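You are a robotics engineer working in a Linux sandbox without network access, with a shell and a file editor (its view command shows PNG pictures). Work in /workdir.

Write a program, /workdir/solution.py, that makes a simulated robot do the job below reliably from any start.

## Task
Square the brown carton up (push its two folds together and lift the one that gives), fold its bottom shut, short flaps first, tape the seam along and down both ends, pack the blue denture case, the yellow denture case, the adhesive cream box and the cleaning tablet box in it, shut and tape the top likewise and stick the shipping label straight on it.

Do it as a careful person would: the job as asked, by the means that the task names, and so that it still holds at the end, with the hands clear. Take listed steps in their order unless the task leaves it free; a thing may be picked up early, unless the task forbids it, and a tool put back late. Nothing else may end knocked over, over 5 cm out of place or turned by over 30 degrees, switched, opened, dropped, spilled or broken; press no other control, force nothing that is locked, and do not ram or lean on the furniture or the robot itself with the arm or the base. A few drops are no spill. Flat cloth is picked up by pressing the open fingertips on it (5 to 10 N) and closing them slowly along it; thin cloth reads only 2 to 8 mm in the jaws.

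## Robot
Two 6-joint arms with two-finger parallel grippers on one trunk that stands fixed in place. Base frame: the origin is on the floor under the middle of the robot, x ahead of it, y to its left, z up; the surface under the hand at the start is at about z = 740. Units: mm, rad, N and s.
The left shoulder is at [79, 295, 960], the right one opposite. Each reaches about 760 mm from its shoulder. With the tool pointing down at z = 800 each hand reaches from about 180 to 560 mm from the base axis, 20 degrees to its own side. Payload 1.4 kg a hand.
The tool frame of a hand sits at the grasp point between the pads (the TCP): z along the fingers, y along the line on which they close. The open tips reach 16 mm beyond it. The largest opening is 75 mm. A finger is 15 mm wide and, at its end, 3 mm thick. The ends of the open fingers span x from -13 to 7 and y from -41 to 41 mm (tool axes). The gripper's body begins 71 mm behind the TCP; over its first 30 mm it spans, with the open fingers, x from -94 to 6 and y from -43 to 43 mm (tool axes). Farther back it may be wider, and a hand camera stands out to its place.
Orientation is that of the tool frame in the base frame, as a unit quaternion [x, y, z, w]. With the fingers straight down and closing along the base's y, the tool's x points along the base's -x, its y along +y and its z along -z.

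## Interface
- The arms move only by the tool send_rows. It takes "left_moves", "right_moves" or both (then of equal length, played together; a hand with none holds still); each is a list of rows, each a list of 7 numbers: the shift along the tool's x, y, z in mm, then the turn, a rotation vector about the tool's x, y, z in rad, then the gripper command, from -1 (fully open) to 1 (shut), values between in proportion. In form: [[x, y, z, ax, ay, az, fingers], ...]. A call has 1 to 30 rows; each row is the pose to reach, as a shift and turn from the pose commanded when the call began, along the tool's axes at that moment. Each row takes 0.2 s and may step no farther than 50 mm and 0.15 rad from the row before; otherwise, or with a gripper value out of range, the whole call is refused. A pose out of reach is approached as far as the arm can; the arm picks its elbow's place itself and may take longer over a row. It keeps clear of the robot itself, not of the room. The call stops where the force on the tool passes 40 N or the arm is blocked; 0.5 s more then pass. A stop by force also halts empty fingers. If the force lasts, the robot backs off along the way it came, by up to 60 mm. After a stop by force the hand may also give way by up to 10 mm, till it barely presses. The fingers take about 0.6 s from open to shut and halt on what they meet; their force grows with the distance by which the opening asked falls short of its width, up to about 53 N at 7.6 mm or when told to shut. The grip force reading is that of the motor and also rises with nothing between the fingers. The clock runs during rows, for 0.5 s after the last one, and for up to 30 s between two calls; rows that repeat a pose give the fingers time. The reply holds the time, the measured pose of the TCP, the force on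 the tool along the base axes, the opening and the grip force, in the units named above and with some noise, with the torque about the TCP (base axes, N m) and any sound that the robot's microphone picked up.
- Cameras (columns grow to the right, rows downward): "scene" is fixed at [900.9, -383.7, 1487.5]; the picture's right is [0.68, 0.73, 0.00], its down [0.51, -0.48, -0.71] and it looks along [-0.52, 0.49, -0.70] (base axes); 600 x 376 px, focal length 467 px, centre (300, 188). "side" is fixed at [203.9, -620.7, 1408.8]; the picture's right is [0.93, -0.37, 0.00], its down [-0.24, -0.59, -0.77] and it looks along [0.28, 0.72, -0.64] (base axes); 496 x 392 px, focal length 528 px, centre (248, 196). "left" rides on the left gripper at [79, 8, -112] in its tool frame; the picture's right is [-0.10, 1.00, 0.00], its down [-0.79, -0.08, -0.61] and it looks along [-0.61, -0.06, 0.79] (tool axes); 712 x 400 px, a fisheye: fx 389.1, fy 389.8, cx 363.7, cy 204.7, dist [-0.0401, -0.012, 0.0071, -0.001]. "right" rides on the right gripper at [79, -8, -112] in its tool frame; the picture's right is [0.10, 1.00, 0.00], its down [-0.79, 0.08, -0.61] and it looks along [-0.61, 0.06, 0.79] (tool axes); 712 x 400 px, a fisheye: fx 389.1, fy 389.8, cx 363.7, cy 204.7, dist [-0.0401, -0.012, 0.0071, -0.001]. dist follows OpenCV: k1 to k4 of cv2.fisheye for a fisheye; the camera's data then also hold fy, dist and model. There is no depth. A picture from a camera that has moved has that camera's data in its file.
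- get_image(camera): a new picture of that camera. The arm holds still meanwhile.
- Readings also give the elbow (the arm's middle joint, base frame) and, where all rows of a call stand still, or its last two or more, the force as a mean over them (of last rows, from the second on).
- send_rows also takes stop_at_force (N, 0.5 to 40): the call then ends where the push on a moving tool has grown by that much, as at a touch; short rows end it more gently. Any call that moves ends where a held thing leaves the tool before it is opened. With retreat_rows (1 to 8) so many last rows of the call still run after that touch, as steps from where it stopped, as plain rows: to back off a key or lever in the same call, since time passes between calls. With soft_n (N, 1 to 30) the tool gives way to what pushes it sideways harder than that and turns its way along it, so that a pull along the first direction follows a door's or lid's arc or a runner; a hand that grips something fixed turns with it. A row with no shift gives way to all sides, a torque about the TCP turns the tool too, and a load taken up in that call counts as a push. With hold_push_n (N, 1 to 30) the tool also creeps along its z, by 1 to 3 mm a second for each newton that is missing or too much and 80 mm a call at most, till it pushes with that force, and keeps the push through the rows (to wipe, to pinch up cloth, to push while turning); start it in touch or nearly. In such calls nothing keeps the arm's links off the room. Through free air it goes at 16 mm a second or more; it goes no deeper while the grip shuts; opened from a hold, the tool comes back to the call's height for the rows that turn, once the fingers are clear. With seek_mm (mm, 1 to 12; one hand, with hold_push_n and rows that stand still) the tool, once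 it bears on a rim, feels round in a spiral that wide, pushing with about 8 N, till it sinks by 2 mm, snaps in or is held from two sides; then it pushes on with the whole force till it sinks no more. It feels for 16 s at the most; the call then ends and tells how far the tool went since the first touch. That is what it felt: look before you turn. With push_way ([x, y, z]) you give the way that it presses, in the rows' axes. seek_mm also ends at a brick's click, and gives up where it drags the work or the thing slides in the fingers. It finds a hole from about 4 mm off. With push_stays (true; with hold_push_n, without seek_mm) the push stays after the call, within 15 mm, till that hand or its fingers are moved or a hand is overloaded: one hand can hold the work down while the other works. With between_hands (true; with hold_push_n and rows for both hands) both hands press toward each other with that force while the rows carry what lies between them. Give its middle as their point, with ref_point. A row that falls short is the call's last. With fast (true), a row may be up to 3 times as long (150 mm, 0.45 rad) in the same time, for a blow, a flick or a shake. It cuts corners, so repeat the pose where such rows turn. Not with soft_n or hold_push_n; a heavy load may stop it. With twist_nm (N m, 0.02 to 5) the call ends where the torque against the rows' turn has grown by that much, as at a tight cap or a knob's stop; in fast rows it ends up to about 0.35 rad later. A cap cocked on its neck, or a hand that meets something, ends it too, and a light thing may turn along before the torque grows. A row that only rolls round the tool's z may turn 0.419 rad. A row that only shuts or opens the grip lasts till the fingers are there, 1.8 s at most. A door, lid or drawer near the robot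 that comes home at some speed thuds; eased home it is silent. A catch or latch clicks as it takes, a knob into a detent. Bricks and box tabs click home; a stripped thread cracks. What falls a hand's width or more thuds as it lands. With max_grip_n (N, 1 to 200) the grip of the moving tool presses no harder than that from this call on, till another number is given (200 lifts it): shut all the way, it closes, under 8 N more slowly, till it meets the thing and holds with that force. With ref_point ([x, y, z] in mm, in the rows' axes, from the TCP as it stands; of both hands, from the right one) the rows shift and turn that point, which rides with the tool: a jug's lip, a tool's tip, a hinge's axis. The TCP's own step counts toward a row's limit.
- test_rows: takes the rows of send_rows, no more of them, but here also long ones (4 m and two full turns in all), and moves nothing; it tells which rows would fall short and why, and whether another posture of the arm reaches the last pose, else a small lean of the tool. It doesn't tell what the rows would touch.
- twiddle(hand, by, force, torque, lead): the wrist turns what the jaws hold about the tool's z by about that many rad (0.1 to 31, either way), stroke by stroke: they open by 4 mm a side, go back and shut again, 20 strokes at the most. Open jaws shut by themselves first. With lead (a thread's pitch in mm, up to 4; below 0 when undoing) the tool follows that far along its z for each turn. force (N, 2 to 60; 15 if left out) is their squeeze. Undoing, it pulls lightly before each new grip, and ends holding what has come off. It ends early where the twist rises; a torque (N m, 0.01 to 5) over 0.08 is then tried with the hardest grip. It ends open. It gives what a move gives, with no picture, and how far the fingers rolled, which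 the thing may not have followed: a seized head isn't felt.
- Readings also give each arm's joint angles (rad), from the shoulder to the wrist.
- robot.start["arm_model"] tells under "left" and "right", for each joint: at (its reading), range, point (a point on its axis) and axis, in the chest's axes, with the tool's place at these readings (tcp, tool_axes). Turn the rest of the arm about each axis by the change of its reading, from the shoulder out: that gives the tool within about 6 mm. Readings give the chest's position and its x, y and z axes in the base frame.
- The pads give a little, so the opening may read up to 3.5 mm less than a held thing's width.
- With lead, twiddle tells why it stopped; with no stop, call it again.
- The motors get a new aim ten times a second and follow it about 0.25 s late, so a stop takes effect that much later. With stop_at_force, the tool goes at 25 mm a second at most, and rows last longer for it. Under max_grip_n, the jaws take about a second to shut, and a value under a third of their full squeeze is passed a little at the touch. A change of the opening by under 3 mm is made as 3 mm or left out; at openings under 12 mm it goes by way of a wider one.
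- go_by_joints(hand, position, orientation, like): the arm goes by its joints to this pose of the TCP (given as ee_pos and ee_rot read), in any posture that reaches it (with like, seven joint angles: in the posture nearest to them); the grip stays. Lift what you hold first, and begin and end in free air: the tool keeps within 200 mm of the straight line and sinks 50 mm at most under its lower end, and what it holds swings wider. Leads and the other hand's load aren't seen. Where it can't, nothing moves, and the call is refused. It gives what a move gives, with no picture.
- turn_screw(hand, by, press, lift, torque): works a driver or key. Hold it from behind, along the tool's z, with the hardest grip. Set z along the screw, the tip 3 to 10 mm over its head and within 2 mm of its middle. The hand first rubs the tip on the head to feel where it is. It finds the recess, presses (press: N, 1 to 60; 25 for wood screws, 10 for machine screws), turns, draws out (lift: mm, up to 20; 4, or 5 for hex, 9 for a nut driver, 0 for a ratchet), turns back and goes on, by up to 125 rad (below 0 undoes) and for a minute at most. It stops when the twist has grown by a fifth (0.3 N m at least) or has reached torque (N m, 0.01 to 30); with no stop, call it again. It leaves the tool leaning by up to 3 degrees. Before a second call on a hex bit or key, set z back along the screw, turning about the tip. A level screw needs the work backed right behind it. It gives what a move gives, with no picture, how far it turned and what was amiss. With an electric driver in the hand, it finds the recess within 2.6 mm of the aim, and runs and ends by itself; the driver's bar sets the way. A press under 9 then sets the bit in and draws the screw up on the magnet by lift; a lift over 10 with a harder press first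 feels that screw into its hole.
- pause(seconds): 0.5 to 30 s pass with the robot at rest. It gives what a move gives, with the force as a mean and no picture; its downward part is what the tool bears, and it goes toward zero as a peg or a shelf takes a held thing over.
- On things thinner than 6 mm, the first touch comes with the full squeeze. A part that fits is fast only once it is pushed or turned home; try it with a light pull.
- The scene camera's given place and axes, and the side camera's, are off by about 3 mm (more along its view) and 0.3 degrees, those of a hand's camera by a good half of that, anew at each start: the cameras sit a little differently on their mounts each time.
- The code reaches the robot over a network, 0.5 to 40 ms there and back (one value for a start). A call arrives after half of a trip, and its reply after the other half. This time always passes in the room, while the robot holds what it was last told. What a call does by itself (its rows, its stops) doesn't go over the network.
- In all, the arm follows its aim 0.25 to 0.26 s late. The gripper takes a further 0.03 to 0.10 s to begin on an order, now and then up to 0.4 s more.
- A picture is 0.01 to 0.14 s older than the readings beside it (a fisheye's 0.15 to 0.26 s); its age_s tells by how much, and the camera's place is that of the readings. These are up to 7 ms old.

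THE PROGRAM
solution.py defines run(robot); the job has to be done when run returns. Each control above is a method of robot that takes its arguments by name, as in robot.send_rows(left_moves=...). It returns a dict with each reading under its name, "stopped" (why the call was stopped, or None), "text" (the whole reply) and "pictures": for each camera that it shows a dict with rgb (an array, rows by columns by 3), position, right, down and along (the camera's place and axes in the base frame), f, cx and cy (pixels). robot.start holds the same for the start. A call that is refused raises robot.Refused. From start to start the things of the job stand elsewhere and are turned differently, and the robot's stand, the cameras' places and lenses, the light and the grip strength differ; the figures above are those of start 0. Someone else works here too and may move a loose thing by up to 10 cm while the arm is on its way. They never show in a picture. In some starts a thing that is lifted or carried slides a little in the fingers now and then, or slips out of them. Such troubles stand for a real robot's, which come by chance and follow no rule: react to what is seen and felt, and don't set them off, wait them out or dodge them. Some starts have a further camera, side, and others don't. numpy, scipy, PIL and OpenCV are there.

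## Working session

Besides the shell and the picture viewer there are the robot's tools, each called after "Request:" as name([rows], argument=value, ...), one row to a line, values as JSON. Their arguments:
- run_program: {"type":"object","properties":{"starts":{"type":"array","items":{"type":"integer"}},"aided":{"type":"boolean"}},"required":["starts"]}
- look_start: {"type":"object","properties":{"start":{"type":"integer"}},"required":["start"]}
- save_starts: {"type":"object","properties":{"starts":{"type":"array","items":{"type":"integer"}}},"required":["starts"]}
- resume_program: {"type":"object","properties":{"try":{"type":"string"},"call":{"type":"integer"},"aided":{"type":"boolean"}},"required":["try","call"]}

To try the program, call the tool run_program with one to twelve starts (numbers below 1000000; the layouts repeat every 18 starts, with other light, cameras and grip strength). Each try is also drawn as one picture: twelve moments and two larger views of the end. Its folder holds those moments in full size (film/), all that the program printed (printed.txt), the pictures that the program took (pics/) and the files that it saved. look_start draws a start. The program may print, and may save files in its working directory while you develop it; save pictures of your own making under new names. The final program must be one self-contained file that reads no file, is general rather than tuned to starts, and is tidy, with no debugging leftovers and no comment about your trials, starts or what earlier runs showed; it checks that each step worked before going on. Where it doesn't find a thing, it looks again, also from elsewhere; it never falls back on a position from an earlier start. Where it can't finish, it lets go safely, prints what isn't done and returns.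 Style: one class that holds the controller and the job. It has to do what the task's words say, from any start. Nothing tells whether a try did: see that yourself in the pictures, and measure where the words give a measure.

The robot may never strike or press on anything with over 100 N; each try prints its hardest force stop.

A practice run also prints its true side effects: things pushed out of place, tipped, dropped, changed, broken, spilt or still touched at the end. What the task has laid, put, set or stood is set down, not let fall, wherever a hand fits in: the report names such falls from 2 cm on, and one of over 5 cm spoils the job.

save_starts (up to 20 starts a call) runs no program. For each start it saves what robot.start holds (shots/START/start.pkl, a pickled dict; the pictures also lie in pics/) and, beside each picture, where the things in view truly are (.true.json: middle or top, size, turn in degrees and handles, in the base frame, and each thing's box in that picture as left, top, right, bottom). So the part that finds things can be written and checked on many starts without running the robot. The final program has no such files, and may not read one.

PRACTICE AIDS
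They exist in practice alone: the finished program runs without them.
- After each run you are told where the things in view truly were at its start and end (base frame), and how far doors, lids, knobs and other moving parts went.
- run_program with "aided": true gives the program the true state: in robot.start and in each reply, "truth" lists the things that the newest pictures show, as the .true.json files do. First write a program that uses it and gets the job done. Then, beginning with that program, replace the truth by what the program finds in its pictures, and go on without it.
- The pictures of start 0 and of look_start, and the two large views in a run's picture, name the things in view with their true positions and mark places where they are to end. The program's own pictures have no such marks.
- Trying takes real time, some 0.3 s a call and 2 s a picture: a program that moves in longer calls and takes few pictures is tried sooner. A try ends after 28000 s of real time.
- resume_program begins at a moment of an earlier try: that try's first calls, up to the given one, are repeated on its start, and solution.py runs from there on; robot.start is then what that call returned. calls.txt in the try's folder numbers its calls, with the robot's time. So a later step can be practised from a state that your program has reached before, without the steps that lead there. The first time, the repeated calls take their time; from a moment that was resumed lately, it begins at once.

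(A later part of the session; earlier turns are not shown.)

```bash
cd /workdir; cat f/30_look.py f/35_find.py
```

```text
    # Seeing

    def lens(self, hand, q, error):
        return within(true_pose(hand, q, error), (self.mount[hand][0] + error[11:14], spin(error[14:]) @ self.mount[hand][1]))

    def view(self, camera):
        """The camera's latest picture at its true pose, with the arms marked as hiding what is behind them."""
        view = view_of(camera, self.now["pictures"][camera])
        if camera in HANDS:
            view["angles"] = solve(camera, within(view["pose"], inverse(self.mount[camera])))[0] + self.link_angles(camera) - self.angles(camera)
            view["pose"] = self.lens(camera, view["angles"], self.error[camera])
            finger = FINGER_RIM + (0, self.now[camera + "_opening"] / 2, 0)
            for rim in finger, finger * (1, -1, 1), PALM_RIM:
                cover_hull(view, self.point(camera, rim))
            view["clear nearby"] = view["clear"].copy()
        else:
            view["pose"] = shifted(view["pose"], self.offset[camera])
        for hand in HANDS:
            centres, radii, _ = self.spheres(hand, self.pose(hand), self.now[hand + "_opening"])
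            own = 2 * len(FINGER) + len(PALM)
            shown = slice(own, own + len(self.carried[hand])) if hand == camera else slice(None)
            cover_spheres(view, centres[0, shown], radii[shown] + 7)
        self.keep(view)  #DEV
        return view

    def look(self, *cameras):
        self.call("pause", seconds=0.5)
        TRUTH.clear()  #DEV
        views = []
        for camera in cameras or (*HANDS, *self.offset):
            self.call("get_image", camera=camera)
            views.append(self.view(camera))
        return views

    def balance(self, views):
        """Finds each camera's grey from how it shows the flat carton."""
        points = within(self.bench, (vec(*np.mgrid[-170:130:8, -220:220:8], 10).reshape(-1, 3), EYE))[0]
        for camera in {view["camera"] for view in views}:
            rgb = np.vstack([colour(view, to_pixels(view, points)) for view in views if view["camera"] == camera] + [np.tile(70 * CARD, (9, 1))])
            red, green, blue = rgb.T
            self.grey[camera] = np.median(rgb[(red > blue + 30) & (red > 1.25 * blue) & (red < 2.1 * blue) & (red < 1.35 * green)], 0) / CARD

    def hiding(self, name):
        """The boxes that may hide the thing, with what is in and on the carton."""
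        return self.room(name) + [grown(within(within(self.at["carton"], pose), HULLS[other][-1]), 4) for other, pose in self.load.items()]

    def sight(self, view, points, hiding):
        """The colours at those points, and whether they are in plain view."""
        pixels, rays, grey = to_pixels(view, points), points - view["pose"][0], self.grey[view["camera"]]
        plain = np.all([sample(view["clear"], pixels) > 0.99] + [entry(view["pose"][0], rays, box) > 1 for box in hiding], 0)
        return np.minimum(colour(view, pixels) / grey, 250 / grey.max()), plain

    def find(self, name, model, views):
        """The place and turn at which the thing's colour best fills its outline and no more, as seen from above."""
        boxes, room = model(0, 0, np.arange(0, 360, 10)), self.hiding(name)
        top = max(np.max(box[0][..., 2] + apply(abs(box[1]), box[2])[..., 2]) for box in boxes)
        grid = within(self.bench, (vec(*np.mgrid[-270:401:5, -470:471:5], top - TABLE - 3), EYE))[0]
        votes, count = -0.3, 0.6
        for view in views:
            rgb, plain = self.sight(view, grid.reshape(-1, 3), room)
            votes, count = votes + plain * likeness(rgb, name), count + plain
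        chart, near = np.float32(votes / count).reshape(grid.shape[:2]), vec(*np.mgrid[-210:211:5, -210:211:5], 0)
        outlines = np.float32(meeting(1e5 * EZ, near.reshape(-1, 3) - 1e5 * EZ, boxes)).reshape(-1, *near.shape[:2])
        rings = [cv2.dilate(outline, None, iterations=3) - outline for outline in outlines]
        filled = np.array([cv2.filter2D(chart, -1, outline / outline.sum() - 0.6 * ring / ring.sum()) for outline, ring in zip(outlines, rings)])
        k, i, j = np.argwhere(filled == filled[:, 20:-20, 20:-20].max())[0]
        return *grid[i, j, :2], wrap(10 * k + heading(self.bench[1][:, 0]))

    def fit(self, name, model, guess, spans, views, hiding=None):
        """The model's parameters at which its boxes best cover the thing's colour, and how well they do."""
        guess, spans, chance = vec(*guess), vec(*spans), np.random.default_rng(0)
        best, hiding = guess, self.hiding(name) if hiding is None else hiding

        def samples(reach, blur=4, count=2400):
            boxes = model(*(best + reach * spans * chance.uniform(-1, 1, (count // len(model(*best)), len(best)))).T)
            shares = chance.uniform(-2, 2, (len(boxes), count // len(boxes), 3)).clip(-1, 1)
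            points = np.vstack([box[0] + apply(box[1], share * box[2]) for box, share in zip(boxes, shares)])
            points += chance.normal(0, blur, points.shape)
            for view in views:
                rgb, plain = self.sight(view, points, hiding)
                if plain.sum() > 9:
                    eye, worth = view["pose"][0], 1 if view["camera"] in HANDS else 0.5
                    yield eye, points[plain] - eye, worth * likeness(rgb[plain], name)

        for reach in 1, 1, 0.5, 0.25, 0.12, 0.06:
            seen = list(samples(reach))
            for step in reach * np.diag(spans)[spans > 0]:
                tried = best + np.linspace(-1, 1, 9)[:, None] * step
                boxes = model(*tried.T)
                best = tried[np.argmax(sum(meeting(eye, rays, boxes) @ like for eye, rays, like in seen) - 8 * size((tried - guess) / (spans + 1e-9)) ** 2)]
        boxes = [shifted(box, 2 * CORNERS) for box in model(*best)]
        seen = [(meeting(eye, rays, boxes).mean(0), like) for eye, rays, like in samples(0, 9)]
        inside, outside = (sum(like[hit == side].sum() for hit, like in seen) / (30 + sum(abs(like[hit == side]).sum() for hit, like in seen)) for side in (1, 0))
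        return best, (inside - outside) / 2

    def find_bench(self, views, near, span):
        """Finds the bench by its edges, and with it what stands round it."""
        def score(x, y, yaw):
            total = 0
            for view, (rim, across) in itertools.product(views, BENCH_RIMS):
                pixels = [to_pixels(view, within(level(x, y, yaw), (rim + side * width * across, EYE))[0]) for side in (-1, 1)]
                step = np.subtract(*(np.log(colour(view, side) + 10) for side in pixels))
                plain = least(*(sample(view["clear"], side) for side in pixels))
                total = total + size(times(plain, np.clip(5 * step - 4 * step.mean(-1, keepdims=True), -0.3, 0.3)).mean(-2))
            return total

        for width, reach in (20, span), (7, (20, 20, 4)):
            near = search(score, *zip(np.subtract(near, reach), np.add(near, reach)))[0]
        self.bench = level(*near)
        self.things.update({name: [within(self.bench, box)] for name, box in FURNITURE.items()})
        self.balance(views)
        return near

    def watch(self, hand, target, *avoid, far=400):
        """Brings a free hand to its own side, clear of those spheres, with its camera on the target."""
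        room, others = self.room(), [self.standing(OTHER[hand]), *map(all_of, avoid)]

        def score(away, *lean):
            pose = aimed(target, away, leaning(*lean))
            off = size(within(pose, (LENS, EYE))[0] - target - far * vec(-0.35, 0.5 * SIDE[hand], 0.8))
            return (least(self.gaps(self.spheres(hand, pose, 75), room, others), 45) - off / 8 - abs(lean[2]) / 10)[:, 0]

        (away, *lean), best = search(score, (far - 60, far + 200), (-30, 70), (-60, 60), (-120, 120), crowd=48)
        say("watch", hand, vec(away, *lean), best) if best < 15 else 0  #DEV
        self.travel(hand, aimed(target, away, leaning(*lean)), 75)

    def survey(self, hand):
        """Pictures of the table from postures that differ as much as they can."""
        u, v, far, *lean = np.random.default_rng(0).uniform((-40, -200, 270, -50, -70, -180), (160, 240, 420, 80, 70, 180), (5000, 6)).T
        poses = aimed(within(self.bench, (vec(u, v, 0), EYE))[0], far, leaning(*lean), 28)
        free = np.flatnonzero(self.gaps(self.spheres(hand, poses), self.room(), [self.standing(OTHER[hand])]) > 35)
        q, chosen, views = motor_angles(hand, poses, self.error[hand])[0], [free[0]], []
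        while len(chosen) < 14:
            chosen.append(free[size((q[free, None] - q[chosen]) * (2, 2, 2, 1.5, 1.5, 1)).min(1).argmax()])
        while chosen:
            nearest = chosen.pop(abs(q[chosen] - self.angles(hand)).max(1).argmin())
            self.travel(hand, row(poses, nearest), 0)
            views += self.look(hand)
        return views

    def calibrate(self, views):
        """Finds the arms' errors, and the wrist's play in each view, at which the rays to the same spots meet best."""
        pairs, q = matches(views), np.reshape([view["angles"] for view in views], (2, -1, 6))

        def lenses(shares):
            poses = []
            for hand, angles, share in zip(HANDS, q.copy(), shares.reshape(2, -1)):
                self.error[hand] = arm_error(hand, self.home[hand], share[:len(USUAL_ERROR)])
                angles[:, 3:] += 0.12 * share[len(USUAL_ERROR):].reshape(-1, 3)
                poses.append(self.lens(hand, angles, self.error[hand]))
            return joined(*poses)

        steps = np.eye(2 * len(USUAL_ERROR) + 3 * len(views))
        shares = np.zeros(len(steps))
        for blur in 25, 12, 6, 3, 1.5, 0.8, 0.8:
            miss, likely = crossing(*lenses(shares), pairs)
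            weight = likely / (blur + miss ** 2 / blur)
            slopes = np.array([crossing(*lenses(shares + step / 1000), pairs)[0] - miss for step in steps]) * 1000 * weight
            shares -= np.linalg.solve(slopes @ slopes.T + steps, slopes @ (miss * weight) + shares)
        for view, *pose in zip(views, *lenses(shares)):
            view["pose"] = pose
        say("pairs", len(pairs), (likely & (abs(miss) < 1.5)).sum(), "%.2f" % np.median(abs(miss[likely & (abs(miss) < 3)])))  #DEV

    def get_bearings(self):
        """Looks the table over, learns from the pictures how the arms are off, and finds everything."""
        views = [self.view(camera) for camera in (*HANDS, "scene")]
        self.balance(views)
        x, y, yaw = self.find("carton", flat_panels, views)
        flat = self.fit("carton", flat_panels, (x, y, wrap(yaw, 180)), (25, 25, 8), views)[0]
        bench = self.find_bench(views, flat + (24, 14, -5), (35, 40, 20))
        self.things["clutter"], views = [within(self.bench, (vec(100, 0, 0), EYE, vec(260, 420, 80)))], []
        for hand in HANDS:
            self.watch(OTHER[hand], self.on_top(0, -230 * SIDE[hand]))
            views += self.survey(hand)
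        self.calibrate(views)
        self.goal = {hand: self.pose(hand) for hand in HANDS}
        self.watch("right", self.on_top(0, -230))
        del self.things["clutter"]
        fixed = self.look(*self.offset)
        self.balance(views + fixed)
        flat = self.fit("carton", flat_panels, flat, (35, 35, 8), views)[0]
        for view in fixed:
            seen, quality = self.fit("carton", flat_panels, flat, (20, 20, 0), [view])
            self.offset[view["camera"]] = (flat - seen) * (quality > SEEN and size(flat - seen) < 25)
            say("offset", view["camera"], flat - seen, "%.2f" % quality)  #DEV
        self.find_bench(views[::2], bench, (35, 40, 12))
        TRUTH.update(EVER)  #DEV
        for name in ("label", "gun", *GOODS):
            self.spot(name, views)
        self.put_carton(lying(level(*flat), 2))
        self.judge("carton", 1)  #DEV

    def on_top(self, u, v):
        return self.bench[0] + self.bench[1] @ vec(u, v, 0)

    def on_bench(self, spheres):
        """How far the spheres stay behind the table's near edge."""
        return ((spheres[0] - self.bench[0]) @ self.bench[1][:, 0]).min((-1, -2)) - BENCH_EDGE

    def best_fit(self, name, model, guesses, spans, views):
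        """The first good fit near one of the guesses or, failing that, wherever the thing shows best."""
        anywhere = ((*self.find(name, lambda *place: model(*place, *guess[3:]), views), *guess[3:]) for guess in guesses)
        fits = []
        for guess in itertools.chain(guesses, anywhere):
            fits.append(self.fit(name, model, guess, spans, views))
            if fits[-1][1] > WELL_SEEN and len(fits) >= len(guesses):
                break
        return max(fits, key=lambda found: found[1])

    def spot(self, name, views):
        """Notes where a loose thing lies; tells whether it is seen."""
        def pose(x, y, yaw):
            return level(x, y, yaw, TABLE + SHAPES[name][1])

        known = placing(self.at.get(name, self.bench))
        (x, y, yaw), quality = self.best_fit(name, lambda *place: shape(name, pose(*place)), [known], (15, 15, 60 if name in GOODS else 20), views)
        if quality > GLIMPSED or name not in self.at:
            self.put(name, pose(x, y, known[2] + wrap(yaw - known[2], 360 if name == "gun" else 180)))
        self.judge(name, quality)  #DEV
        return quality > GLIMPSED

    def spot_carton(self, views):
        """Notes how the carton stands or lies, as expected or as it may, with its shear and its upper flaps; tells whether it is seen."""
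        states = [(self.at["carton"], self.shear), *self.maybe]
        stances = np.array([pose[1] for pose, _ in states])
        ends = vec(*(49 + 70 * cos(flaps.min()) for flaps in (self.lower, self.upper))).clip(51)

        def pose(x, y, yaw, state, shear):
            axes = stances[np.int32(state)]
            half = vec(98.5, 3.5 + 70 * cos(shear), ends[np.int32(axes[..., 2, 2] < 0)])
            return vec(x, y, TABLE + (abs(axes[..., 2, :]) * half).sum(-1)), turn(EZ, wrap(yaw, 180)) @ axes

        def model(*state):
            return panels(pose(*state[:5]), state[4], state[5:], self.lower)

        guesses = [(*place[:2], 0, state, shear, *self.upper) for state, ((place, _), shear) in enumerate(states)]
        found, quality = self.best_fit("carton", model, guesses, (25, 25, 12, 0, 20, *[25 * (stances[0, 2, 2] > 0.9)] * 4), views)
        if quality > SEEN:
            self.shear, self.maybe = found[4] if found[4] > -82 else -88, []
            self.put_carton(pose(*found[:4], self.shear), found[5:])
        self.judge("carton", quality)  #DEV
        return quality > SEEN

    def seek(self, name):
        """Looks for the thing with the free hands, where it is expected and then over the whole table."""
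        free = [hand for hand in HANDS if not self.push[hand][0].any() and not self.held[hand]]
        for target, far in (self.at[name][0], 400), *((self.on_top(60, v), 500) for v in (0, -200, 200)):
            for hand in sorted(free, key=lambda hand: SIDE[hand] * (self.goal[hand][0] - target)[1]):
                self.watch(hand, target, far=far)
            views = self.look()
            if self.spot_carton(views) if name == "carton" else self.spot(name, views):
                return views
        raise RuntimeError(f"the {name} isn't found")

    def approach(self, name, plan):
        """Brings a hand to the start of a plan for a loose thing, anew if that has moved. Gives the plan with its path set by a last look."""
        for _ in range(5):
            before, (hand, opening, path, *rest) = self.at[name], plan()
            self.make_way(hand, path)
            self.travel(hand, row(path, 0), opening)
            if not self.spot(name, self.look(hand)):
                self.seek(name)
            if apart(before, self.at[name]) < 16:
                if apart(self.goal[hand], row(path, 0)) > 5:
                    self.travel(hand, row(path, 0), opening)
                return hand, within(self.at[name], within(inverse(before), path)), *rest
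        raise RuntimeError(f"the {name} doesn't stay in its place")

    def insist(self, attempt, done, trouble, tries=3):
        """Makes the attempt and looks at the carton, until it is done."""
        while not done():
            if not tries:
                raise RuntimeError(trouble)
            self.stage(trouble)  #DEV
            attempt()
            self.seek("carton")
            tries -= 1

    def check_grip(self, *hands):
        if min(self.now[hand + "_opening"] for hand in hands) < 1.2:
            raise RuntimeError("a flap isn't in the jaws")
```

```bash
cd /workdir; cat f/40_square.py f/55_turn.py f/60_gun.py
```

```text
    # Squaring

    def plan_squaring(self, flat):
        """Where the fingertips take the two folds, how the hands lean, to where the carton is slid while flat, and how far when half open."""
        room, first = self.room("carton"), 90 + self.shear
        usual = np.clip((flat[0] - self.on_top(0, -104)) @ flat[1][:, 1], 60 * (first == 2), 100)

        def score(along, ahead, yaw, slide, *leans):
            place, gaps = within(flat, level(ahead, 0, yaw, 0)), []
            for hand, lean in zip(HANDS, (leans[:2], leans[2:])):
                path = joined(at_fold(flat, hand, along, lean, first, out=12), at_fold(place, hand, along, lean, vec(first, 60, 138), slide * vec(0, 1, 1)))
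                gaps.append(self.gaps(self.spheres(hand, path, FOLD_JAWS[hand]), room, table=TABLE - 30).min(-1))
            tube = outline(within(place, (vec(0, 70 - slide * vec(0, 1), 74), EYE)), vec(118, 97, 74))
            return least(*gaps, 12) + least(clearance(tube, TRUNK[:1]), 8) + least(clearance(outline(shifted(place, 20 * EZ), vec(118, 165, 0), 9), room), 0) / 2 \
                - (abs(vec(along, ahead, yaw, slide, *leans) - (0, 0, 0, usual, 10, -30, 20, 20)) @ (0.12, 0.25, 0.5, 0.15, 0.2, 0.6, 0.2, 0.6))[:, 0]

        (along, ahead, yaw, slide, *leans), best = search(score, (-38, 38), (0, 60), (-20, 20), (0, 110), (3, 35), (-34, -22), (3, 40), (14, 24), rounds=14)
        say("squaring", vec(along, ahead, yaw, slide, *leans), best)  #DEV
        return along, within(flat, level(ahead, 0, yaw, 0)), slide, dict(zip(HANDS, (leans[:2], leans[2:])))

    def square(self, higher):
        """Pushes the folds together, lifts the right one, and takes it well past square, as the card springs back."""
        def lie():
            return *self.at["carton"][0][:2], heading(-self.at["carton"][1][:, 2]), 90 + self.shear

        for _ in range(3):
            flat = flat_under(*lie())
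            along, place, slide, leans = self.plan_squaring(flat)
            self.travel_both({hand: at_fold(flat, hand, along, leans[hand], lie()[3], out=25, up=50) for hand in HANDS}, 0)
            views = self.look()
            if self.spot_carton(views) and apart(flat, flat_under(*lie())) < 20:
                break
        flats = {hand: flat_under(*self.fit("carton", flat_panels, lie(), (12, 12, 0, 0), [view])[0]) for hand, view in zip(HANDS, views)}
        first, raised = 90 + self.shear, {}
        say("own", *((flats[hand][0] - flat[0])[:2] for hand in HANDS))  #DEV

        def hands(*state, up=0, only=HANDS, **out):
            return {hand: at_fold(flats[hand], hand, along, leans[hand], *state, up=up + raised.get(hand, 0), **out) for hand in only}

        def squeeze(angle, force):
            self.press("left", place[1] @ vec(0, -0.95 * force, -1), FOLD_SPOT["left"])
            self.press("right", place[1] @ vec(0, force, -force * np.tan(rad(angle / 3))), FOLD_SPOT["right"])
            sent = self.move(10, **hands(angle))
            gap = size(np.subtract(*(self.point(hand, FOLD_SPOT[hand]) for hand in HANDS)))
            self.show("%d %d N gap %.1f" % (angle, force, gap), "lr", place)  #DEV
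            return gap if sent else 0

        touching = {hand: tool_at(within(flats[hand], (vec(along, 180 * SIDE[hand], 0), EYE))[0], pose[1], vec(7, 3 * SIDE[hand], 16))
                    for hand, pose in hands(only=HANDS[:1 + (first == 2)]).items()}
        self.follow(25, **{hand: shifted(pose, times(vec(25, 18), EZ)) for hand, pose in touching.items()})
        self.move(4, **touching)
        for hand in touching:
            self.press(hand, -4 * EZ)
        self.move(**touching)
        raised.update({hand: np.clip(self.pose(hand)[0][2] - pose[0][2], -6, 6) + higher[hand] for hand, pose in touching.items()})
        say("raised", *raised.values(), *(self.pose(hand)[0] - touching[hand][0] for hand in touching))  #DEV
        raised.setdefault("right", -5)
        self.relax("right")
        self.move(right=joined(shifted(self.goal["right"], 20 * EZ), hands(first, out=25, up=12)["right"]))
        self.opening["right"] = FOLD_JAWS["right"]
        self.press("left", -EZ)
        self.follow(6, **hands(first, out=vec(12, 8, 4, 0, -3)))
        squeeze(first, min(8, 1 / sin(first)))
        flats.update(left=place, right=place)
        opened = first + 5
        if first < 20:
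            width = squeeze(first, 10)
            for opened, force in (14, 10), (18, 15), (21, 17), (24, 20), (27, 23), (28, 26), (28, 29):
                if squeeze(opened, force) < width - 0.5 - force / 4:
                    break
                self.correct("right")
        self.rub["right"] = np.zeros(3)
        for angle, force in (25, 15), (32, 11.5), (40, 8.5), (50, 6), (60, 3.5):
            if angle > opened + 5 and not 255 < squeeze(angle, force) < 335 - angle / 2.5:
                self.relax(*HANDS)
                self.move(**hands(angle, out=vec(10, 30), up=vec(10, 50)))
                self.maybe = [(lying(place, rest), rest - 90) for rest in (20, 60)]
                return
        self.relax("left")
        raised["left"] += 10
        raised["right"] -= 5 * (first == 2)
        self.press("right", 2 * place[1][:, 1], FOLD_SPOT["right"])
        self.follow(20, **hands(max(first, 60), vec(0, 0, slide), out=vec(4, 0, 0)))
        self.show("slid", "lr", place)  #DEV
        self.follow(25, **hands(vec(75, 90, 100), slide))
        self.show("upright", "lr", place)  #DEV
        self.press("right", place[1] @ vec(0, 2, -6), FOLD_SPOT["right"])
        self.settle("right", rounds=1)
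        self.move(**hands(100, slide, out=vec(20, 70), up=vec(50, 200), only=["left"]))
        self.press("right", place[1] @ vec(0, 2, -4), FOLD_SPOT["right"])
        self.move(10, **hands(vec(110, 120, 130, 138), slide, up=3, only=["right"]))
        self.call("pause", seconds=12)
        self.show("over", "r", place)  #DEV
        self.relax("right")
        self.move(10, **hands(vec(135, 120, 105, 90, 85), slide, up=vec(10, 10, 10, 10, 60), only=["right"]))
        place = within(place, (-slide * EY, EYE))
        self.shear, self.maybe = 0, [(lying(place, rest), rest - 90) for rest in (10, 50)]
        self.put_carton(lying(place, 90))

    def square_up(self):
        heights = itertools.cycle(({"left": 0, "right": 0}, {"left": 0, "right": -2}, {"left": 1.5, "right": 1.5}))
        self.insist(lambda: self.square(next(heights)), lambda: self.shear > -9, "the carton doesn't come square", 5)

    def plan_hoisting(self):
        """The hand, and its path, that takes the lying carton by its uppermost bottom flap and stands it on its other end."""
        carton, room, plans = self.at["carton"], self.room("carton"), []
        tilt, drawn, lift = np.array([(0, 0, 0), (15, 0, 0), (30, 0.1, 6), (44, 0.55, 15), (57, 1, 15), (68, 1, 6), (79, 1, 3), (90, 1, 1)]).T
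        edge = vec(0, -73.5, -118)

        def paths(side, bend, slant, along, last, ahead):
            pivot = within(carton, (edge + times(drawn * (191.5 - ahead), EZ), EYE))[0] + times(lift, EZ)
            tube = tool_at(pivot, carton[1] @ turn(EX, -tilt), edge)
            grips = flap_grip(tube, 90, tilt - np.clip(tilt + 0.65 * bend - 4, bend, last), slant, along, 48, side)
            entering = flap_grip(carton, 90, self.upper[1], slant, along, 45)[0], grips[1][..., :1, :, :]
            return tube, joined(withdrawn(entering, vec(60, 0)), grips, withdrawn(row(grips, [-1]), 70))

        for hand, side in itertools.product(HANDS, (-1, 1)):
            def score(bend, slant, along, last, ahead):
                tube, path = paths(side, bend, slant, along, last, ahead)
                entering, sides = self.spheres(hand, row(path, [0, 1]), 75), [flap(carton, facing, 0) for facing in (0, 180)]
                return least(self.gaps(self.spheres(hand, path, 20), room).min(-1), clearance(entering, room + sides) + 8, 30,
                             clearance(outline(row(tube, slice(2, None)), vec(97, 72, 118)), room) + 18, self.on_bench(outline(row(tube, [-1]), vec(97, 72, 118), 2)) + 15) \
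                    - (bend / 3 + abs(slant) / 10 + abs(along) / 6 + abs(last - 86 - 0.65 * bend) / 4 + abs(ahead) / 15)[:, 0]

            way, best = search(score, (15, 52), (-55, 55), (-40, 40), (85, 115), (-40, 60), crowd=48)
            plans.append((best, hand, *paths(side, *way)))
            say("hoist", hand, side, way, best) if best > -20 else 0  #DEV
        return max(plans, key=lambda plan: plan[0])[1:]

    def hoist(self):
        self.square_up()
        hand, tube, path = self.plan_hoisting()
        self.make_way(hand, path, outline(tube, vec(97, 72, 118)))
        self.travel(hand, row(path, 0), 75)
        self.follow(20, **{hand: row(path, 1)})
        self.show("in", hand[0])  #DEV
        self.opening[hand] = 0
        self.move(6, **{hand: row(path, [2, 2, 2])})
        self.check_grip(hand)
        for k in range(3, 10):
            self.show("hoist", hand[0])  #DEV
            self.move(12, **{hand: row(path, k)})
            self.correct(hand)
        self.show("hoist", hand[0])  #DEV
        self.relax(hand)
        self.jaws(hand, 36)
        self.move(**{hand: row(path, -1)})
        self.maybe = [(self.at["carton"], self.shear)]
        self.put_carton(within(row(tube, -1), (np.zeros(3), turn(EZ, 180))), np.zeros(4))

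    def stand_up(self):
        self.insist(self.hoist, lambda: self.at["carton"][1][2, 2] > 0.9, "the carton doesn't stand on its end")

    # Turning over

    def plan_tumbling(self):
        """The carton's way through a quarter turn forward, and that of the fingertips on its long walls."""
        (place, axes), room, share = self.at["carton"], self.room("carton"), np.linspace(0, 1, 7)
        bulk, first, spot = (vec(0, 0, -33.5), EYE, vec(98, 73, 84.5)), wrap(heading(axes[:, 1]) - 90, 180), vec(-38, 0, -5 * axes[2, 2])

        def carrying(x, y, yaw):
            across = turn(EZ, first + share * (yaw - first))
            turned = across @ turn(EY, 90 * share) @ turn(EZ, -first) @ axes
            high = TABLE + abs(turned[..., 2, :]) @ bulk[2] - turned[..., 2, :] @ bulk[0] + 8 * (share % 1 > 0)
            return vec(place[0] + share * (x - place[0]), place[1] + share * (y - place[1]), high), turned, across

        def pinching(hand, path, cone, aim, off=0):
            point = within((path[0], path[2] @ turn(EY, 90 * share)), (spot + SIDE[hand] * (73.5 + off) * EY, EYE))[0]
            return tool_at(point, path[2] @ turn(EY, aim + 75 * share) @ turn(EX, SIDE[hand] * (90 - cone)))

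        def score(x, y, yaw, *ways):
            path = carrying(x, y, yaw)
            arms = [self.spheres(hand, joined(row(pinching(hand, path, *way, 25), [0]), pinching(hand, path, *way))) for hand, way in zip(HANDS, (ways[:2], ways[2:]))]
            rim, foot = (outline(row(within(path[:2], bulk)[:2], k), bulk[2]) for k in ([2, 4, 6], [6]))
            if len(x) == 1: say("   ", *(self.gaps(arm, room).min() for arm in arms), sphere_gap(*arms).min(), clearance(rim, room)[0], self.on_bench(foot)[0])  #DEV
            return least(self.gaps(arms[0], room, arms[1:]), self.gaps(arms[1], room), 30).min(-1) + least(clearance(rim, room), self.on_bench(foot) + 20, 15) \
                - ((ways[0] + ways[2]) / 10 + np.hypot(x - 380, y - 50) / 12 + abs(yaw - first) / 5)[:, 0]

        way, best = search(score, (310, 500), (-80, 240), (-20, 45), *[(43, 60), (85, 200)] * 2, crowd=64, rounds=14)
        say("pinch", first, way, best); best < 15 and score(*way[:, None, None])  #DEV
        path = carrying(*way[:3])
        return path, lambda off: {hand: pinching(hand, path, *lean, off) for hand, lean in zip(HANDS, (way[3:5], way[5:]))}

    def tumble(self):
        """Pinches the carton behind its middle, so that its own weight helps to turn it."""
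        path, pinching = self.plan_tumbling()

        def hands(k, off=0):
            return {hand: row(way, k) for hand, way in pinching(off).items()}

        self.travel_both(hands(0, 28), 0)
        self.follow(15, **hands(0, 12))
        self.settle(*HANDS, rounds=1)
        self.move(4, **hands(0))
        for k in range(7):
            for hand in HANDS:
                self.press(hand, -9 * SIDE[hand] * path[2][k, :, 1])
            self.follow(20, **hands(k))
            self.show("gap %d" % size(self.point("left") - self.point("right")), "lr", (path[0][k], path[2][k]))  #DEV
            if size(self.point("left") - self.point("right")) < 130:
                break
        self.relax(*HANDS)
        self.move(**hands([k] * 3))
        self.move(6, **hands(k, 28))
        self.maybe = [(self.at["carton"], self.shear)]
        self.put_carton(row(path[:2], -1))

    def turn_over(self):
        self.insist(self.tumble, lambda: self.at["carton"][1][2, 2] < -0.9, "the carton doesn't turn over", 6)
        self.lower, self.shear = np.full(4, 90.0), -self.shear
        self.put_carton(within(self.at["carton"], (np.zeros(3), turn(EY, 180))), np.zeros(4))

    # The tape gun

    def gun_reach(self, gun, *facings):
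        """How much room the left hand has to take the gun those ways round."""
        grips = joined(*(withdrawn(within(gun, gun_grip(facing)), vec(0, 70)) for facing in facings))
        return self.gaps(self.spheres("left", grips, 55), self.room("gun"), table=TABLE - 20).min(-1)

    def take_gun(self, facing):
        def plan():
            if self.gun_reach(self.at["gun"], facing) < -8:
                raise RuntimeError("the tape gun is out of reach")
            return "left", 55, withdrawn(within(self.at["gun"], gun_grip(facing)), vec(70, 30, 0))

        for _ in range(4):
            _, path = self.approach("gun", plan)
            self.follow(15, left=row(path, [0, 1]))
            self.move(5, left=row(path, 2))
            self.show("at gun", "l", self.at["gun"])  #DEV
            self.jaws("left", 0)
            self.hold("left", "gun", shifted(inverse(gun_grip(facing)), (self.pose("left")[0] - self.goal["left"][0]) * EZ))
            self.follow(14, left=shifted(row(path, 2), 50 * EZ))
            if self.grips("left"):
                return
            self.hold("left", None)
            self.move(left=row(path, 0))
            self.seek("gun")
        raise RuntimeError("the tape gun can't be taken")

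    def check_gun(self):
        """Sees how far the gun has slid in the jaws."""
        def seat(x, z, pivot):
            return within((vec(x, 0, z), turn(EY, pivot)), self.seat["left"])

        if not self.grips("left"):
            raise RuntimeError("the tape gun has left the jaws")
        views, hand = [{**view, "clear": view["clear nearby"]} for view in self.look("left")], self.pose("left")
        slid, quality = self.fit("gun", lambda *slid: shape("gun", within(hand, seat(*slid))), (0, 0, 0), (12, 6, 12), views, [])
        self.hold("left", "gun", seat(*slid * (quality > GLIMPSED and size(slid) > 6)))
        say("  held", self.calls, slid, "q%d" % (100 * quality), within(hand, self.seat["left"])[0] - TRUTH.get("red tape gun", {"centre": 0})["centre"])  #DEV

    def ready_gun(self):
        """Lays the gun where the left hand can take it the other way round, as it must for taping."""
        def score(*where):
            gun = within(self.bench, level(*where, SHAPES["gun"][1]))
            laid = spheres_at(gun, GUN_SPHERES)
            return least(self.gun_reach(gun, 1, -1), clearance(laid, self.room("gun")), self.on_bench(spheres_at(gun, GUN_SPHERES[3:])), 15) \
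                + ((laid[0] - self.bench[0]) @ self.bench[1][:, 1]).min((-1, -2)) / 10

        if self.gun_home is None or self.gun_reach(self.at["gun"], 1) < -4:
            where, best = search(score, (-110, 80), (150, 340), (-90, -10))
            self.stage("gun rest %s %d" % (where, best))  #DEV
            self.take_gun(-1)
            self.gun_home = self.gun_home or self.at["gun"]
            self.lay("left", within(self.bench, level(*where, SHAPES["gun"][1])))

    def return_gun(self):
        self.stage("return gun")  #DEV
        self.take_gun(-1)
        self.lay("left", self.gun_home)
        self.seek("gun")
        if apart(self.at["gun"], self.gun_home) > 25:
            raise RuntimeError("the tape gun isn't back in its place")

    def taping_place(self):
        """A place for the carton, at which the left hand can draw the gun over it and the right hand can hold it."""
        room, high = self.room("carton"), self.at["carton"][0][2]
        taking = all_of(self.spheres("left", joined(*(within(self.at["gun"], gun_grip(facing)) for facing in (1, -1))), 55))

        def score(x, y, yaw):
            place = level(x, y, yaw, high)
            gun = gun_on(place, *np.vstack(list(SEAM.values())).T[:3])
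            holder = self.spheres("right", across_seam(place, vec(15, 15, -15), vec(-30, 92, 14), vec(60, 50, 0), vec(58, 38, 38)), 14)
            if len(x) == 1: say("   ", self.gaps(self.spheres("left", within(gun, gun_grip(1))), room).min(), self.gaps(holder, room).min(), clearance(spheres_at(gun, GUN_SPHERES), room)[0], self.carton_room(x, y, yaw)[0], clearance(taking, [body(place, 100)])[0])  #DEV
            return least(self.gaps(self.spheres("left", within(gun, gun_grip(1))), room).min(-1), self.gaps(holder, room).min(-1), 40,
                         clearance(spheres_at(gun, GUN_SPHERES), room) + 8, self.carton_room(x, y, yaw), clearance(taking, [body(place, 100)])) \
                - (np.hypot(x - 390, y - 40) / 20 + abs(yaw - 28) / 5)[:, 0]

        where, best = search(score, (300, 500), (-120, 260), (0, 45), crowd=48, rounds=10)
        say("station", where, best); best < 15 and score(*where[:, None, None])  #DEV
        return level(*where, high)

    def tape(self):
        """Draws the gun up the near end, along the seam and down the far end, and tips it there to cut.
        Tells how often the tape was heard to run on each of the three."""
        def gun(*where):
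            return self.holding("left", gun_on(self.at["carton"], *where))

        def roll(part):
            self.heard = ""
            for *where, along, up in SEAM[part]:
                self.press("left", self.at["carton"][1] @ vec(along, 0, up), within(self.seat["left"], (ROLLER, EYE))[0])
                self.follow(12 if along or up else 25, left=gun(*where))
                self.show("tape", "l", self.at["carton"])  #DEV
            sounds.append(self.heard.replace("heard: ", "").replace("rip", "r").replace("snap", "S"))  #DEV
            return self.heard.count("rip")

        sounds = []  #DEV
        self.travel("left", gun(*SEAM["near end"][0][:3]))
        self.settle("left", rounds=1)
        self.check_gun()
        self.spot_carton(self.look("right", *self.offset))
        near, top = roll("near end"), roll("near top")
        self.lift_off(15)
        top += roll("top")
        self.move(right=across_seam(self.at["carton"], -15, vec(100, 14), vec(50, 25)))
        self.follow(12, right=across_seam(self.at["carton"], -15, 14, 3))
        self.press("right", -11 * EZ, HEEL)
        self.settle("right", rounds=1)
        self.spot_carton(self.look("right", *self.offset))
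        far = roll("far end") + roll("cut")
        self.relax("left")
        self.move(left=gun(vec(114, 150, 150), vec(12, 12, 90), 58))
        self.lift_off(-15)
        say("TAPED", " / ".join(sounds))  #DEV
        return vec(near, top, far)

    def close_end(self):
        """Shuts and tapes the upper end; goes over it again while tape is missing and more still sticks."""
        laid = 0
        for _ in range(3):
            self.ready_gun()
            self.shut_end()
            self.stage("take gun")  #DEV
            self.take_gun(1)
            self.stage("tape")  #DEV
            more = self.tape()
            laid += more
            self.lay("left", self.at["gun"])
            self.seek("carton")
            if self.upper.min() > 70 and all(laid >= ((2, 10, 2) if more.any() else (1, 7, 1))):
                return self.put_carton(self.at["carton"], np.full(4, 90))
        raise RuntimeError("the tape doesn't hold")
```

```bash
cd /workdir; cat f/50_close.py f/80_label.py f/85_job.py
```

```text
    # Folding

    def carton_room(self, x, y, yaw):
        """How much room the standing carton has on its way to that place."""
        *pose, half = body(self.at["carton"], 118)
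        way, room = between(pose, level(x, y, yaw, pose[0][2]), vec(0.3, 0.65, 1)), self.room("carton")
        return least(clearance(outline(way, half), room), self.on_bench(outline(row(way, [-1]), half, 2)) + 30,
                     clearance((np.array([[box[0] for box in room]]), 15), [(*way, half)]))

    def set_carton(self, target):
        """One hand takes the standing carton by a long flap and sets it there."""
        share, lift, out = np.array([(0, 0, 110), (0, 0, 52), (0, 4, 52), (0.33, 4, 52), (0.67, 4, 52), (1, 4, 52), (1, 0, 52), (1, 0, 115)]).T
        way, room, plans = shifted(between(self.at["carton"], target, share), times(lift, EZ)), self.room("carton"), []
        for hand, facing, side in itertools.product(HANDS, FACINGS[1::2], (-1, 1)):
            def gripping(slant, along):
                return flap_grip(way, facing, self.upper[facing // 90], slant, along, out, side)

            def score(slant, along):
                spheres = self.spheres(hand, gripping(slant, along), 45)
                return least(self.gaps(spheres, room).min(-1), clearance(spheres, map(flap, [way] * 2, FACINGS[::2], self.upper[::2])) + 10, 25) \
                    - (abs(slant) / 8 + abs(along) / 4)[:, 0]

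            grip, best = search(score, (-60, 60), (-50, 50), crowd=24, rounds=4)
            plans.append((best, hand, gripping(*grip)))
        best, hand, path = max(plans, key=lambda plan: plan[0])
        say("set", placing(target), hand, best)  #DEV
        self.make_way(hand, path, outline(way, vec(97, 72, 118)))
        self.travel(hand, row(path, 0), 45)
        self.follow(20, **{hand: row(path, 1)})
        self.jaws(hand, 0)
        self.check_grip(hand)
        self.show("gripped", hand[0])  #DEV
        self.move(10, **{hand: row(path, slice(2, 7))})
        self.settle(hand)
        self.show("set", hand[0])  #DEV
        self.jaws(hand, 30)
        self.move(**{hand: row(path, -1)})
        self.put_carton(target)

    def bring_carton(self, target):
        self.insist(lambda: self.set_carton(target), lambda: apart(self.at["carton"], target) < 25, "the carton doesn't get to its place")

    def spread_long_flaps(self):
        """Bends both long flaps outward, so that they are out of the short ones' way."""
        carton, first = self.at["carton"], dict(zip(HANDS, self.upper[1::2]))
        room = self.room("carton") + self.things["carton"][1::2]

        def gripping(hand, slant, along, side):
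            return flap_grip(carton, 90 * SIDE[hand], vec(first[hand], first[hand], -42, SPREAD, SPREAD), slant, along, vec(105, 52, 52, 52, 110), side)

        def arm(hand, *way):
            spheres = self.spheres(hand, gripping(hand, *way), 36)
            return spheres, least(self.gaps(spheres, room), 20).min(-1) - np.abs(vec(*way)).sum((-1, -2)) / 40

        ways = self.plan_pair(arm, (-50, 50), (-50, 50), (-1, 1))

        def hands(k):
            return {hand: row(gripping(hand, *way), k) for hand, way in ways.items()}

        self.travel_both(hands(0), 45)
        self.settle(*HANDS, rounds=1)
        self.move(8, **hands(1))
        self.opening.update(left=0, right=0)
        self.move(**hands([1] * 4))
        self.check_grip(*HANDS)
        self.move(**hands(2))
        self.show("spread", "lr", carton)  #DEV
        self.relax(*HANDS)
        self.move(**hands(3))
        self.opening.update(left=30, right=30)
        self.move(**hands([3, 3, 3, 3, 4]))
        self.put_carton(carton, (self.upper[0], SPREAD, self.upper[2], SPREAD))

    def open_wide(self):
        self.insist(self.spread_long_flaps, lambda: self.upper[1::2].max() < -6, "the long flaps don't stay out")

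    def fold_short_flaps(self):
        """A hand to each flap, so that their pushes cancel. They go well past level, as the card springs back."""
        self.bring_carton(self.taping_place())
        self.open_wide()
        carton, room, facing = self.at["carton"], self.room("carton") + self.things["carton"][2::2], {"left": 0, "right": 180}
        folding, out = np.r_[-20, -32, np.linspace(-20, 121, 13)], np.r_[92, 62, np.linspace(53, 47, 13)]

        def pushing(hand, x, y, roll, dx, dy):
            share = np.linspace(0, 1, 15)
            return tool_at(on_flap(carton, facing[hand], folding, 0, out), leaning(x + share * dx + (out - 60).clip(0) / 3, y + share * dy, roll))

        def arm(hand, *way):
            spheres = self.spheres(hand, pushing(hand, *way))
            gaps = least(self.gaps(spheres, room), self.slant_gaps(spheres, *(flap(carton, end, folding.clip(-5)) for end in (0, 180))), 18)
            return spheres, gaps.min(-1) - (np.hypot(*way[:2]) / 5 + np.hypot(*way[3:]) / 30)[:, 0]

        ways = self.plan_pair(arm, (-40, 60), (-60, 60), (-180, 180), (-30, 30), (-30, 30))

        def hands(k):
            return {hand: row(pushing(hand, *way), k) for hand, way in ways.items()}

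        self.travel_both(hands(0), 0)
        self.follow(25, **hands([0, 1]))
        for k, angle in enumerate(folding[2:], 2):
            for hand in HANDS:
                self.press(hand, -np.clip(angle / 3, 0, 4.5) * flap(carton, facing[hand], angle)[1][:, 0])
            if not self.follow(20, **hands(k)):
                break
        self.call("pause", seconds=8)
        self.show("short %d" % folding[k], "lr", carton)  #DEV
        self.relax(*HANDS)
        self.move(20, **hands([*range(k, min(k, 5), -1), 0]))
        self.put_carton(carton, np.where((1, 0, 1, 0), 0.6 * max(angle, 0), self.upper))

    def fold_long_flaps(self, target):
        """The right hand sets the carton to the target by its right flap and rolls that over the short flaps, which the left keeps down.
        Then the left hand folds the other flap."""
        carton, room, (_, last, _, spread) = self.at["carton"], self.room("carton"), self.upper
        rolled, folding = np.linspace(spread, 60, 4), np.linspace(last - 20, 97, 12)
        yielding = np.interp(folding, (-5, 15, 35), (60, 52, 43))

        def spanning(sideways, lean, across):
            return within(target, tool_at(vec(0, across, np.full(4, 42)), turn(EX, sideways) @ turn(EY, lean) @ frame(-EZ, EX)))

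        def pushing(along, x, y, roll, dx, dy):
            share = np.linspace(0, 1, 12)
            return tool_at(on_flap(target, 90, folding, along, 54), leaning(x + share * dx, y + share * dy, roll))

        def first(slant, where, *span):
            free = joined(flap_grip(carton, -90, spread, slant, where, vec(100, 52)), flap_grip(target, -90, 44, slant, where, vec(52, 115)))
            right, left = self.spheres("right", flap_grip(target, -90, rolled, slant, where), 4), self.spheres("left", spanning(*span), 75)
            return least(self.gaps(self.spheres("right", free, 45), room).min(-1), self.gaps(right, room, [left]).min(-1), 20,
                         box_gap(right, body(target)).min((-1, -2)) + 12, self.gaps(left, room).min(-1),
                         self.gaps(left, [flap(target, 90, last), flap(target, -90, rolled)]).min(-1) + 5) \
                - (abs(where / 20) + abs(span[1] / 3) + abs(span[2] / 20))[:, 0]

        def second(*way):
            left, right = self.spheres("left", pushing(*way)), self.spheres("right", rolling(yielding), 4)
            gaps = least(self.gaps(left, room, [right]), self.slant_gaps(left, flap(target, 90, folding.clip(last - 5))), 18)
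            return gaps.min(-1) - (abs(way[0]) / 10 + np.hypot(*way[1:3]) / 6 + np.hypot(*way[4:]) / 30)[:, 0]

        def rolling(angle, out=52, place=target):
            return flap_grip(place, -90, angle, slant, where, out)

        (slant, where, *span), best = search(first, (20, 75), (-75, -20), (-45, 10), (-4, 4), (0, 40))
        say("long", vec(slant, where, *span), best)  #DEV
        way, best = search(second, (-70, 0), (-40, 60), (-60, 60), (-180, 180), (-30, 30), (-30, 30))
        say("second", way, best)  #DEV
        holding, path = row(spanning(*span), 0), pushing(*way)
        self.make_way("right", joined(rolling(spread, 100, carton), rolling(spread)))
        self.travel("right", rolling(spread, 100, carton), 45)
        self.follow(20, right=rolling(spread, 52, carton))
        self.jaws("right", 0)
        self.check_grip("right")
        self.show("gripped", "r", carton)  #DEV
        self.move(10, right=joined(shifted(self.goal["right"], 3 * EZ), shifted(rolling(spread), 3 * EZ), rolling(spread)))
        self.settle("right")
        self.show("set", "r", target)  #DEV
        self.put_carton(target)
        if spread < 15:
            self.travel("left", withdrawn(holding, 125), 75)
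            self.follow(25, left=withdrawn(holding, 25))
            self.follow(10, left=holding)
            self.settle("left", rounds=1)
            self.show("shorts", "l", target)  #DEV
            self.follow(16, left=holding, right=rolling(rolled[1:]))
            self.show("roll", "lr", target)  #DEV
            self.relax("left")
            self.move(left=withdrawn(holding, 125))
        self.put_carton(target, (80, last, 80, 60))
        self.travel("left", shifted(row(path, 0), 20 * target[1][:, 1]), 0)
        self.settle("left", rounds=1)
        self.show("outside", "lr", target)  #DEV
        for k, angle in enumerate(folding):
            force = np.clip((angle - last) / 2, 0, 6) * flap(target, 90, angle)[1][:, 0]
            self.press("left", -force)
            self.press("right", force * (1, 1, 0))
            self.move(20, left=row(path, k), right=rolling(yielding[k]))
            self.correct("left")
            self.show("push %d" % angle, "lr", target)  #DEV
        self.relax("right")
        self.jaws("right", 25)
        self.move(right=rolling(vec(40, 25), 115))
        self.show("both", "lr", target)  #DEV
        self.relax("left")
        self.move(left=joined(row(path, [10, 8, 6]), shifted(row(path, 6), 70 * EZ)))
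        self.put_carton(target, (80, 52, 80, 32))

    def hold_shut(self):
        """The right hand comes down on the rims of both long flaps."""
        carton = self.at["carton"]
        path = across_seam(carton, 15, vec(11, -4, -32, -20, 0), vec(100, 72, 60, 34, 0), vec(60, 60, 56, 44, 38))
        self.make_way("right", path)
        self.travel("right", row(path, 0), 14)
        for k in range(1, 5):
            self.follow(12, right=row(path, k))
            self.show("down", "r", carton)  #DEV
        self.relax("right")
        self.press("right", -11 * EZ, HEEL)
        self.settle("right")
        self.put_carton(carton, np.full(4, 90))
        self.show("hold", "r", carton)  #DEV

    def lift_off(self, along):
        """The right hand leaves the seam."""
        self.relax("right")
        self.move(right=across_seam(self.at["carton"], along, vec(7, 7, 7, 100), vec(3, 3, 28, 55)))

    def fold_flaps(self):
        if self.upper[3] < 15:
            self.insist(self.fold_short_flaps, lambda: self.upper[::2].min() > 50, "the short flaps don't stay folded")
        self.stage("long flaps")  #DEV
        self.fold_long_flaps(self.taping_place())

    def shut_end(self):
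        """Folds the flaps in, the short ones first, and has the right hand hold them all down."""
        self.insist(self.fold_flaps, lambda: self.upper[1::2].min() > 15, "the long flaps don't stay folded")
        self.stage("hold")  #DEV
        self.hold_shut()
        self.seek("carton")
        if self.upper.min() < 70:
            raise RuntimeError("the long flaps don't shut")

    # The label

    def plan_labelling(self, spot):
        """The right hand's ways to take the label by its free end and to lay it on the spot."""
        label, room = self.at["label"], self.room("label", "carton")

        def taking(pitch, yaw, side):
            lifts = vec(80, 0, 0, 0, 25, 110) + sin(pitch) * vec(0, 0, 0, 21, 21, 0)
            return label_grip(shifted(label, times(lifts, EZ)), pitch + vec(15, 0, 0, 0, 15, 15), yaw, side, vec(30, 45, 0, -2, -5, -30))

        def laying(pitch, yaw, side):
            return label_grip(shifted(spot, times(vec(120, 70, 25, 8, 8), EZ)), pitch, yaw, side, vec(-70, -45, -8, 0, 50))

        def score(low, steep, *way):
            arm = self.spheres("right", taking(low, *way), 24)
            return least(self.gaps(arm, self.room("label")).min(-1), self.gaps(self.spheres("right", laying(steep, *way)), room).min(-1), 20) \
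                - (low / 5 + abs(steep - 35) / 5 + abs(way[0]) / 6)[:, 0]

        (low, steep, *way), best = search(score, (0, 45), (30, 50), (-50, 50), (-1, 1))
        say("label", vec(low, steep, *way), best)  #DEV
        return "right", 24, taking(low, *way), laying(steep, *way)

    def label_at(self, pose, views):
        """How far from that pose the label is shifted and turned, and how well it shows there."""
        found = self.fit("label", lambda *off: shape("label", within(pose, level(*off, 0))), (0, 0, 0), (20, 20, 12), views, [])  #DEV
        say("   label at", found[0], "q%d" % (100 * found[1]))  #DEV
        return self.fit("label", lambda *off: shape("label", within(pose, level(*off, 0))), (0, 0, 0), (20, 20, 12), views, [])

    def stick_label(self):
        """The right hand peels the label off and lays it on the carton; the left rubs it down."""
        self.stage("label")  #DEV
        room, spot = self.room("carton"), within(self.at["carton"], (vec(0, 0, 50), EYE))
        _, path, laying = self.approach("label", lambda: self.plan_labelling(spot))
        self.move(right=row(path, 1))
        self.settle("right")
        self.follow(12, right=row(path, [2, 3]))
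        self.jaws("right", 0)
        self.lab("gripped", self.at["label"])  #DEV
        self.move(6, right=row(path, [4, 5]))
        self.lab("peeled", self.at["label"])  #DEV
        self.make_way("right", laying)
        self.travel("right", row(laying, 0))
        self.settle("right")
        if self.label_at(self.at["label"], self.look("left", *self.offset))[1] > SEEN:
            raise RuntimeError("the label stays on its feeder")
        self.lab("over", spot)  #DEV
        for k in 1, 2, 3:
            self.follow(15, right=row(laying, k))
            self.lab("laying", spot)  #DEV
        still = [self.standing("right")]

        def rubbing(x, y, roll, along=vec(45, 0), up=0):
            return within(spot, tool_at(vec(along, 0, up), leaning(x, y, roll)))

        def score(*lean):
            return least(self.gaps(self.spheres("left", rubbing(*lean), 40), room, still).min(-1), 25) - abs(lean[0] / 3)[:, 0]

        lean, best = max((search(score, (-25, 25), (0, 0), (roll - 1, roll + 1), rounds=2) for roll in (0, 180)), key=lambda found: found[1])
        say("rub", lean, best)  #DEV
        self.travel("left", rubbing(*lean, 45, 30), 40)
        for along in 45, 20, -5, -30, -50:
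            if along == -5:
                self.jaws("right", 10)
                self.move(5, right=row(laying, 4))
                self.lab("let go", spot)  #DEV
                self.move(right=withdrawn(self.goal["right"], 60))
                self.watch("right", spot[0], self.spheres("left", rubbing(*lean, vec(20, -50)), 40))
            self.move(left=rubbing(*lean, along, 15))
            self.settle("left", rounds=1)
            self.move(5, left=rubbing(*lean, along, -1))
            self.press("left", -6 * EZ)
            self.settle("left", rounds=1)
            self.show("dab", "l", spot)  #DEV
            self.relax("left")
            self.move(left=rubbing(*lean, along, 15))
        self.load["label"] = within(inverse(self.at["carton"]), spot)
        views = self.seek("carton")
        (*_, askew), quality = self.label_at(within(self.at["carton"], self.load["label"]), views)
        self.lab("done", spot)  #DEV
        if quality < GLIMPSED or abs(askew) > 6:
            raise RuntimeError("the label isn't straight on the carton")

    # The job

    def let_go(self):
        """Puts back what the hands carry, and draws them off what they touch."""
        self.relax(*HANDS)
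        for hand in sorted(HANDS, key=lambda hand: not self.held[hand]):
            with contextlib.suppress(RuntimeError, self.robot.Refused):
                if self.held[hand] and self.grips(hand):
                    self.lay(hand, self.at[self.held[hand]])
                self.hold(hand, None)
                self.jaws(hand, max(self.opening[hand], 25), max_grip_n=200)
                if clearance(self.standing(hand), self.room()) < 20:
                    self.move(**{hand: shifted(withdrawn(self.goal[hand], vec(30, 70)), times(vec(4, 25), EZ))})

    def achieve(self, step):
        """Does a step of the job, after a trouble anew from what is seen; gives the first trouble if it can't be done."""
        troubles = []
        while len(troubles) < 4:
            try:
                if troubles and "carton" in self.at:
                    self.spot("gun", self.seek("carton"))
                return step()
            except Exception as trouble:
                if type(trouble) is not RuntimeError: import traceback; say("CRASH", traceback.format_exc())  #DEV
                self.stage("TROUBLE " + str(trouble)); self.peek()  #DEV
                troubles.append(trouble)
                self.let_go()
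        return troubles[0]

    def work(self):
        steps = {"finding the things": self.get_bearings, "squaring the carton": self.square_up, "laying the tape gun ready": self.ready_gun,
                 "standing the carton on end": self.stand_up,
                 "nothing": lambda: None,  #DEV
                 "shutting and taping its bottom": self.close_end, "turning it over": self.turn_over, "packing it": self.pack,
                 "shutting and taping its top": self.close_end, "sticking the label on": self.stick_label}
        steps = dict(list(steps.items())[FIRST:LAST])  #DEV
        for k, step in enumerate(steps.values()):
            if trouble := self.achieve(step):
                print(f"Not done, as {trouble}:", ", ".join(list(steps)[k:]))
                self.stage("FAILED " + str(trouble))  #DEV
                break
        if LAST < 11: return self.stage("END")  #DEV
        if self.gun_home and (trouble := self.achieve(self.return_gun)):
            print(f"Not done, as {trouble}: putting the tape gun back")
        self.stage("END")  #DEV
```

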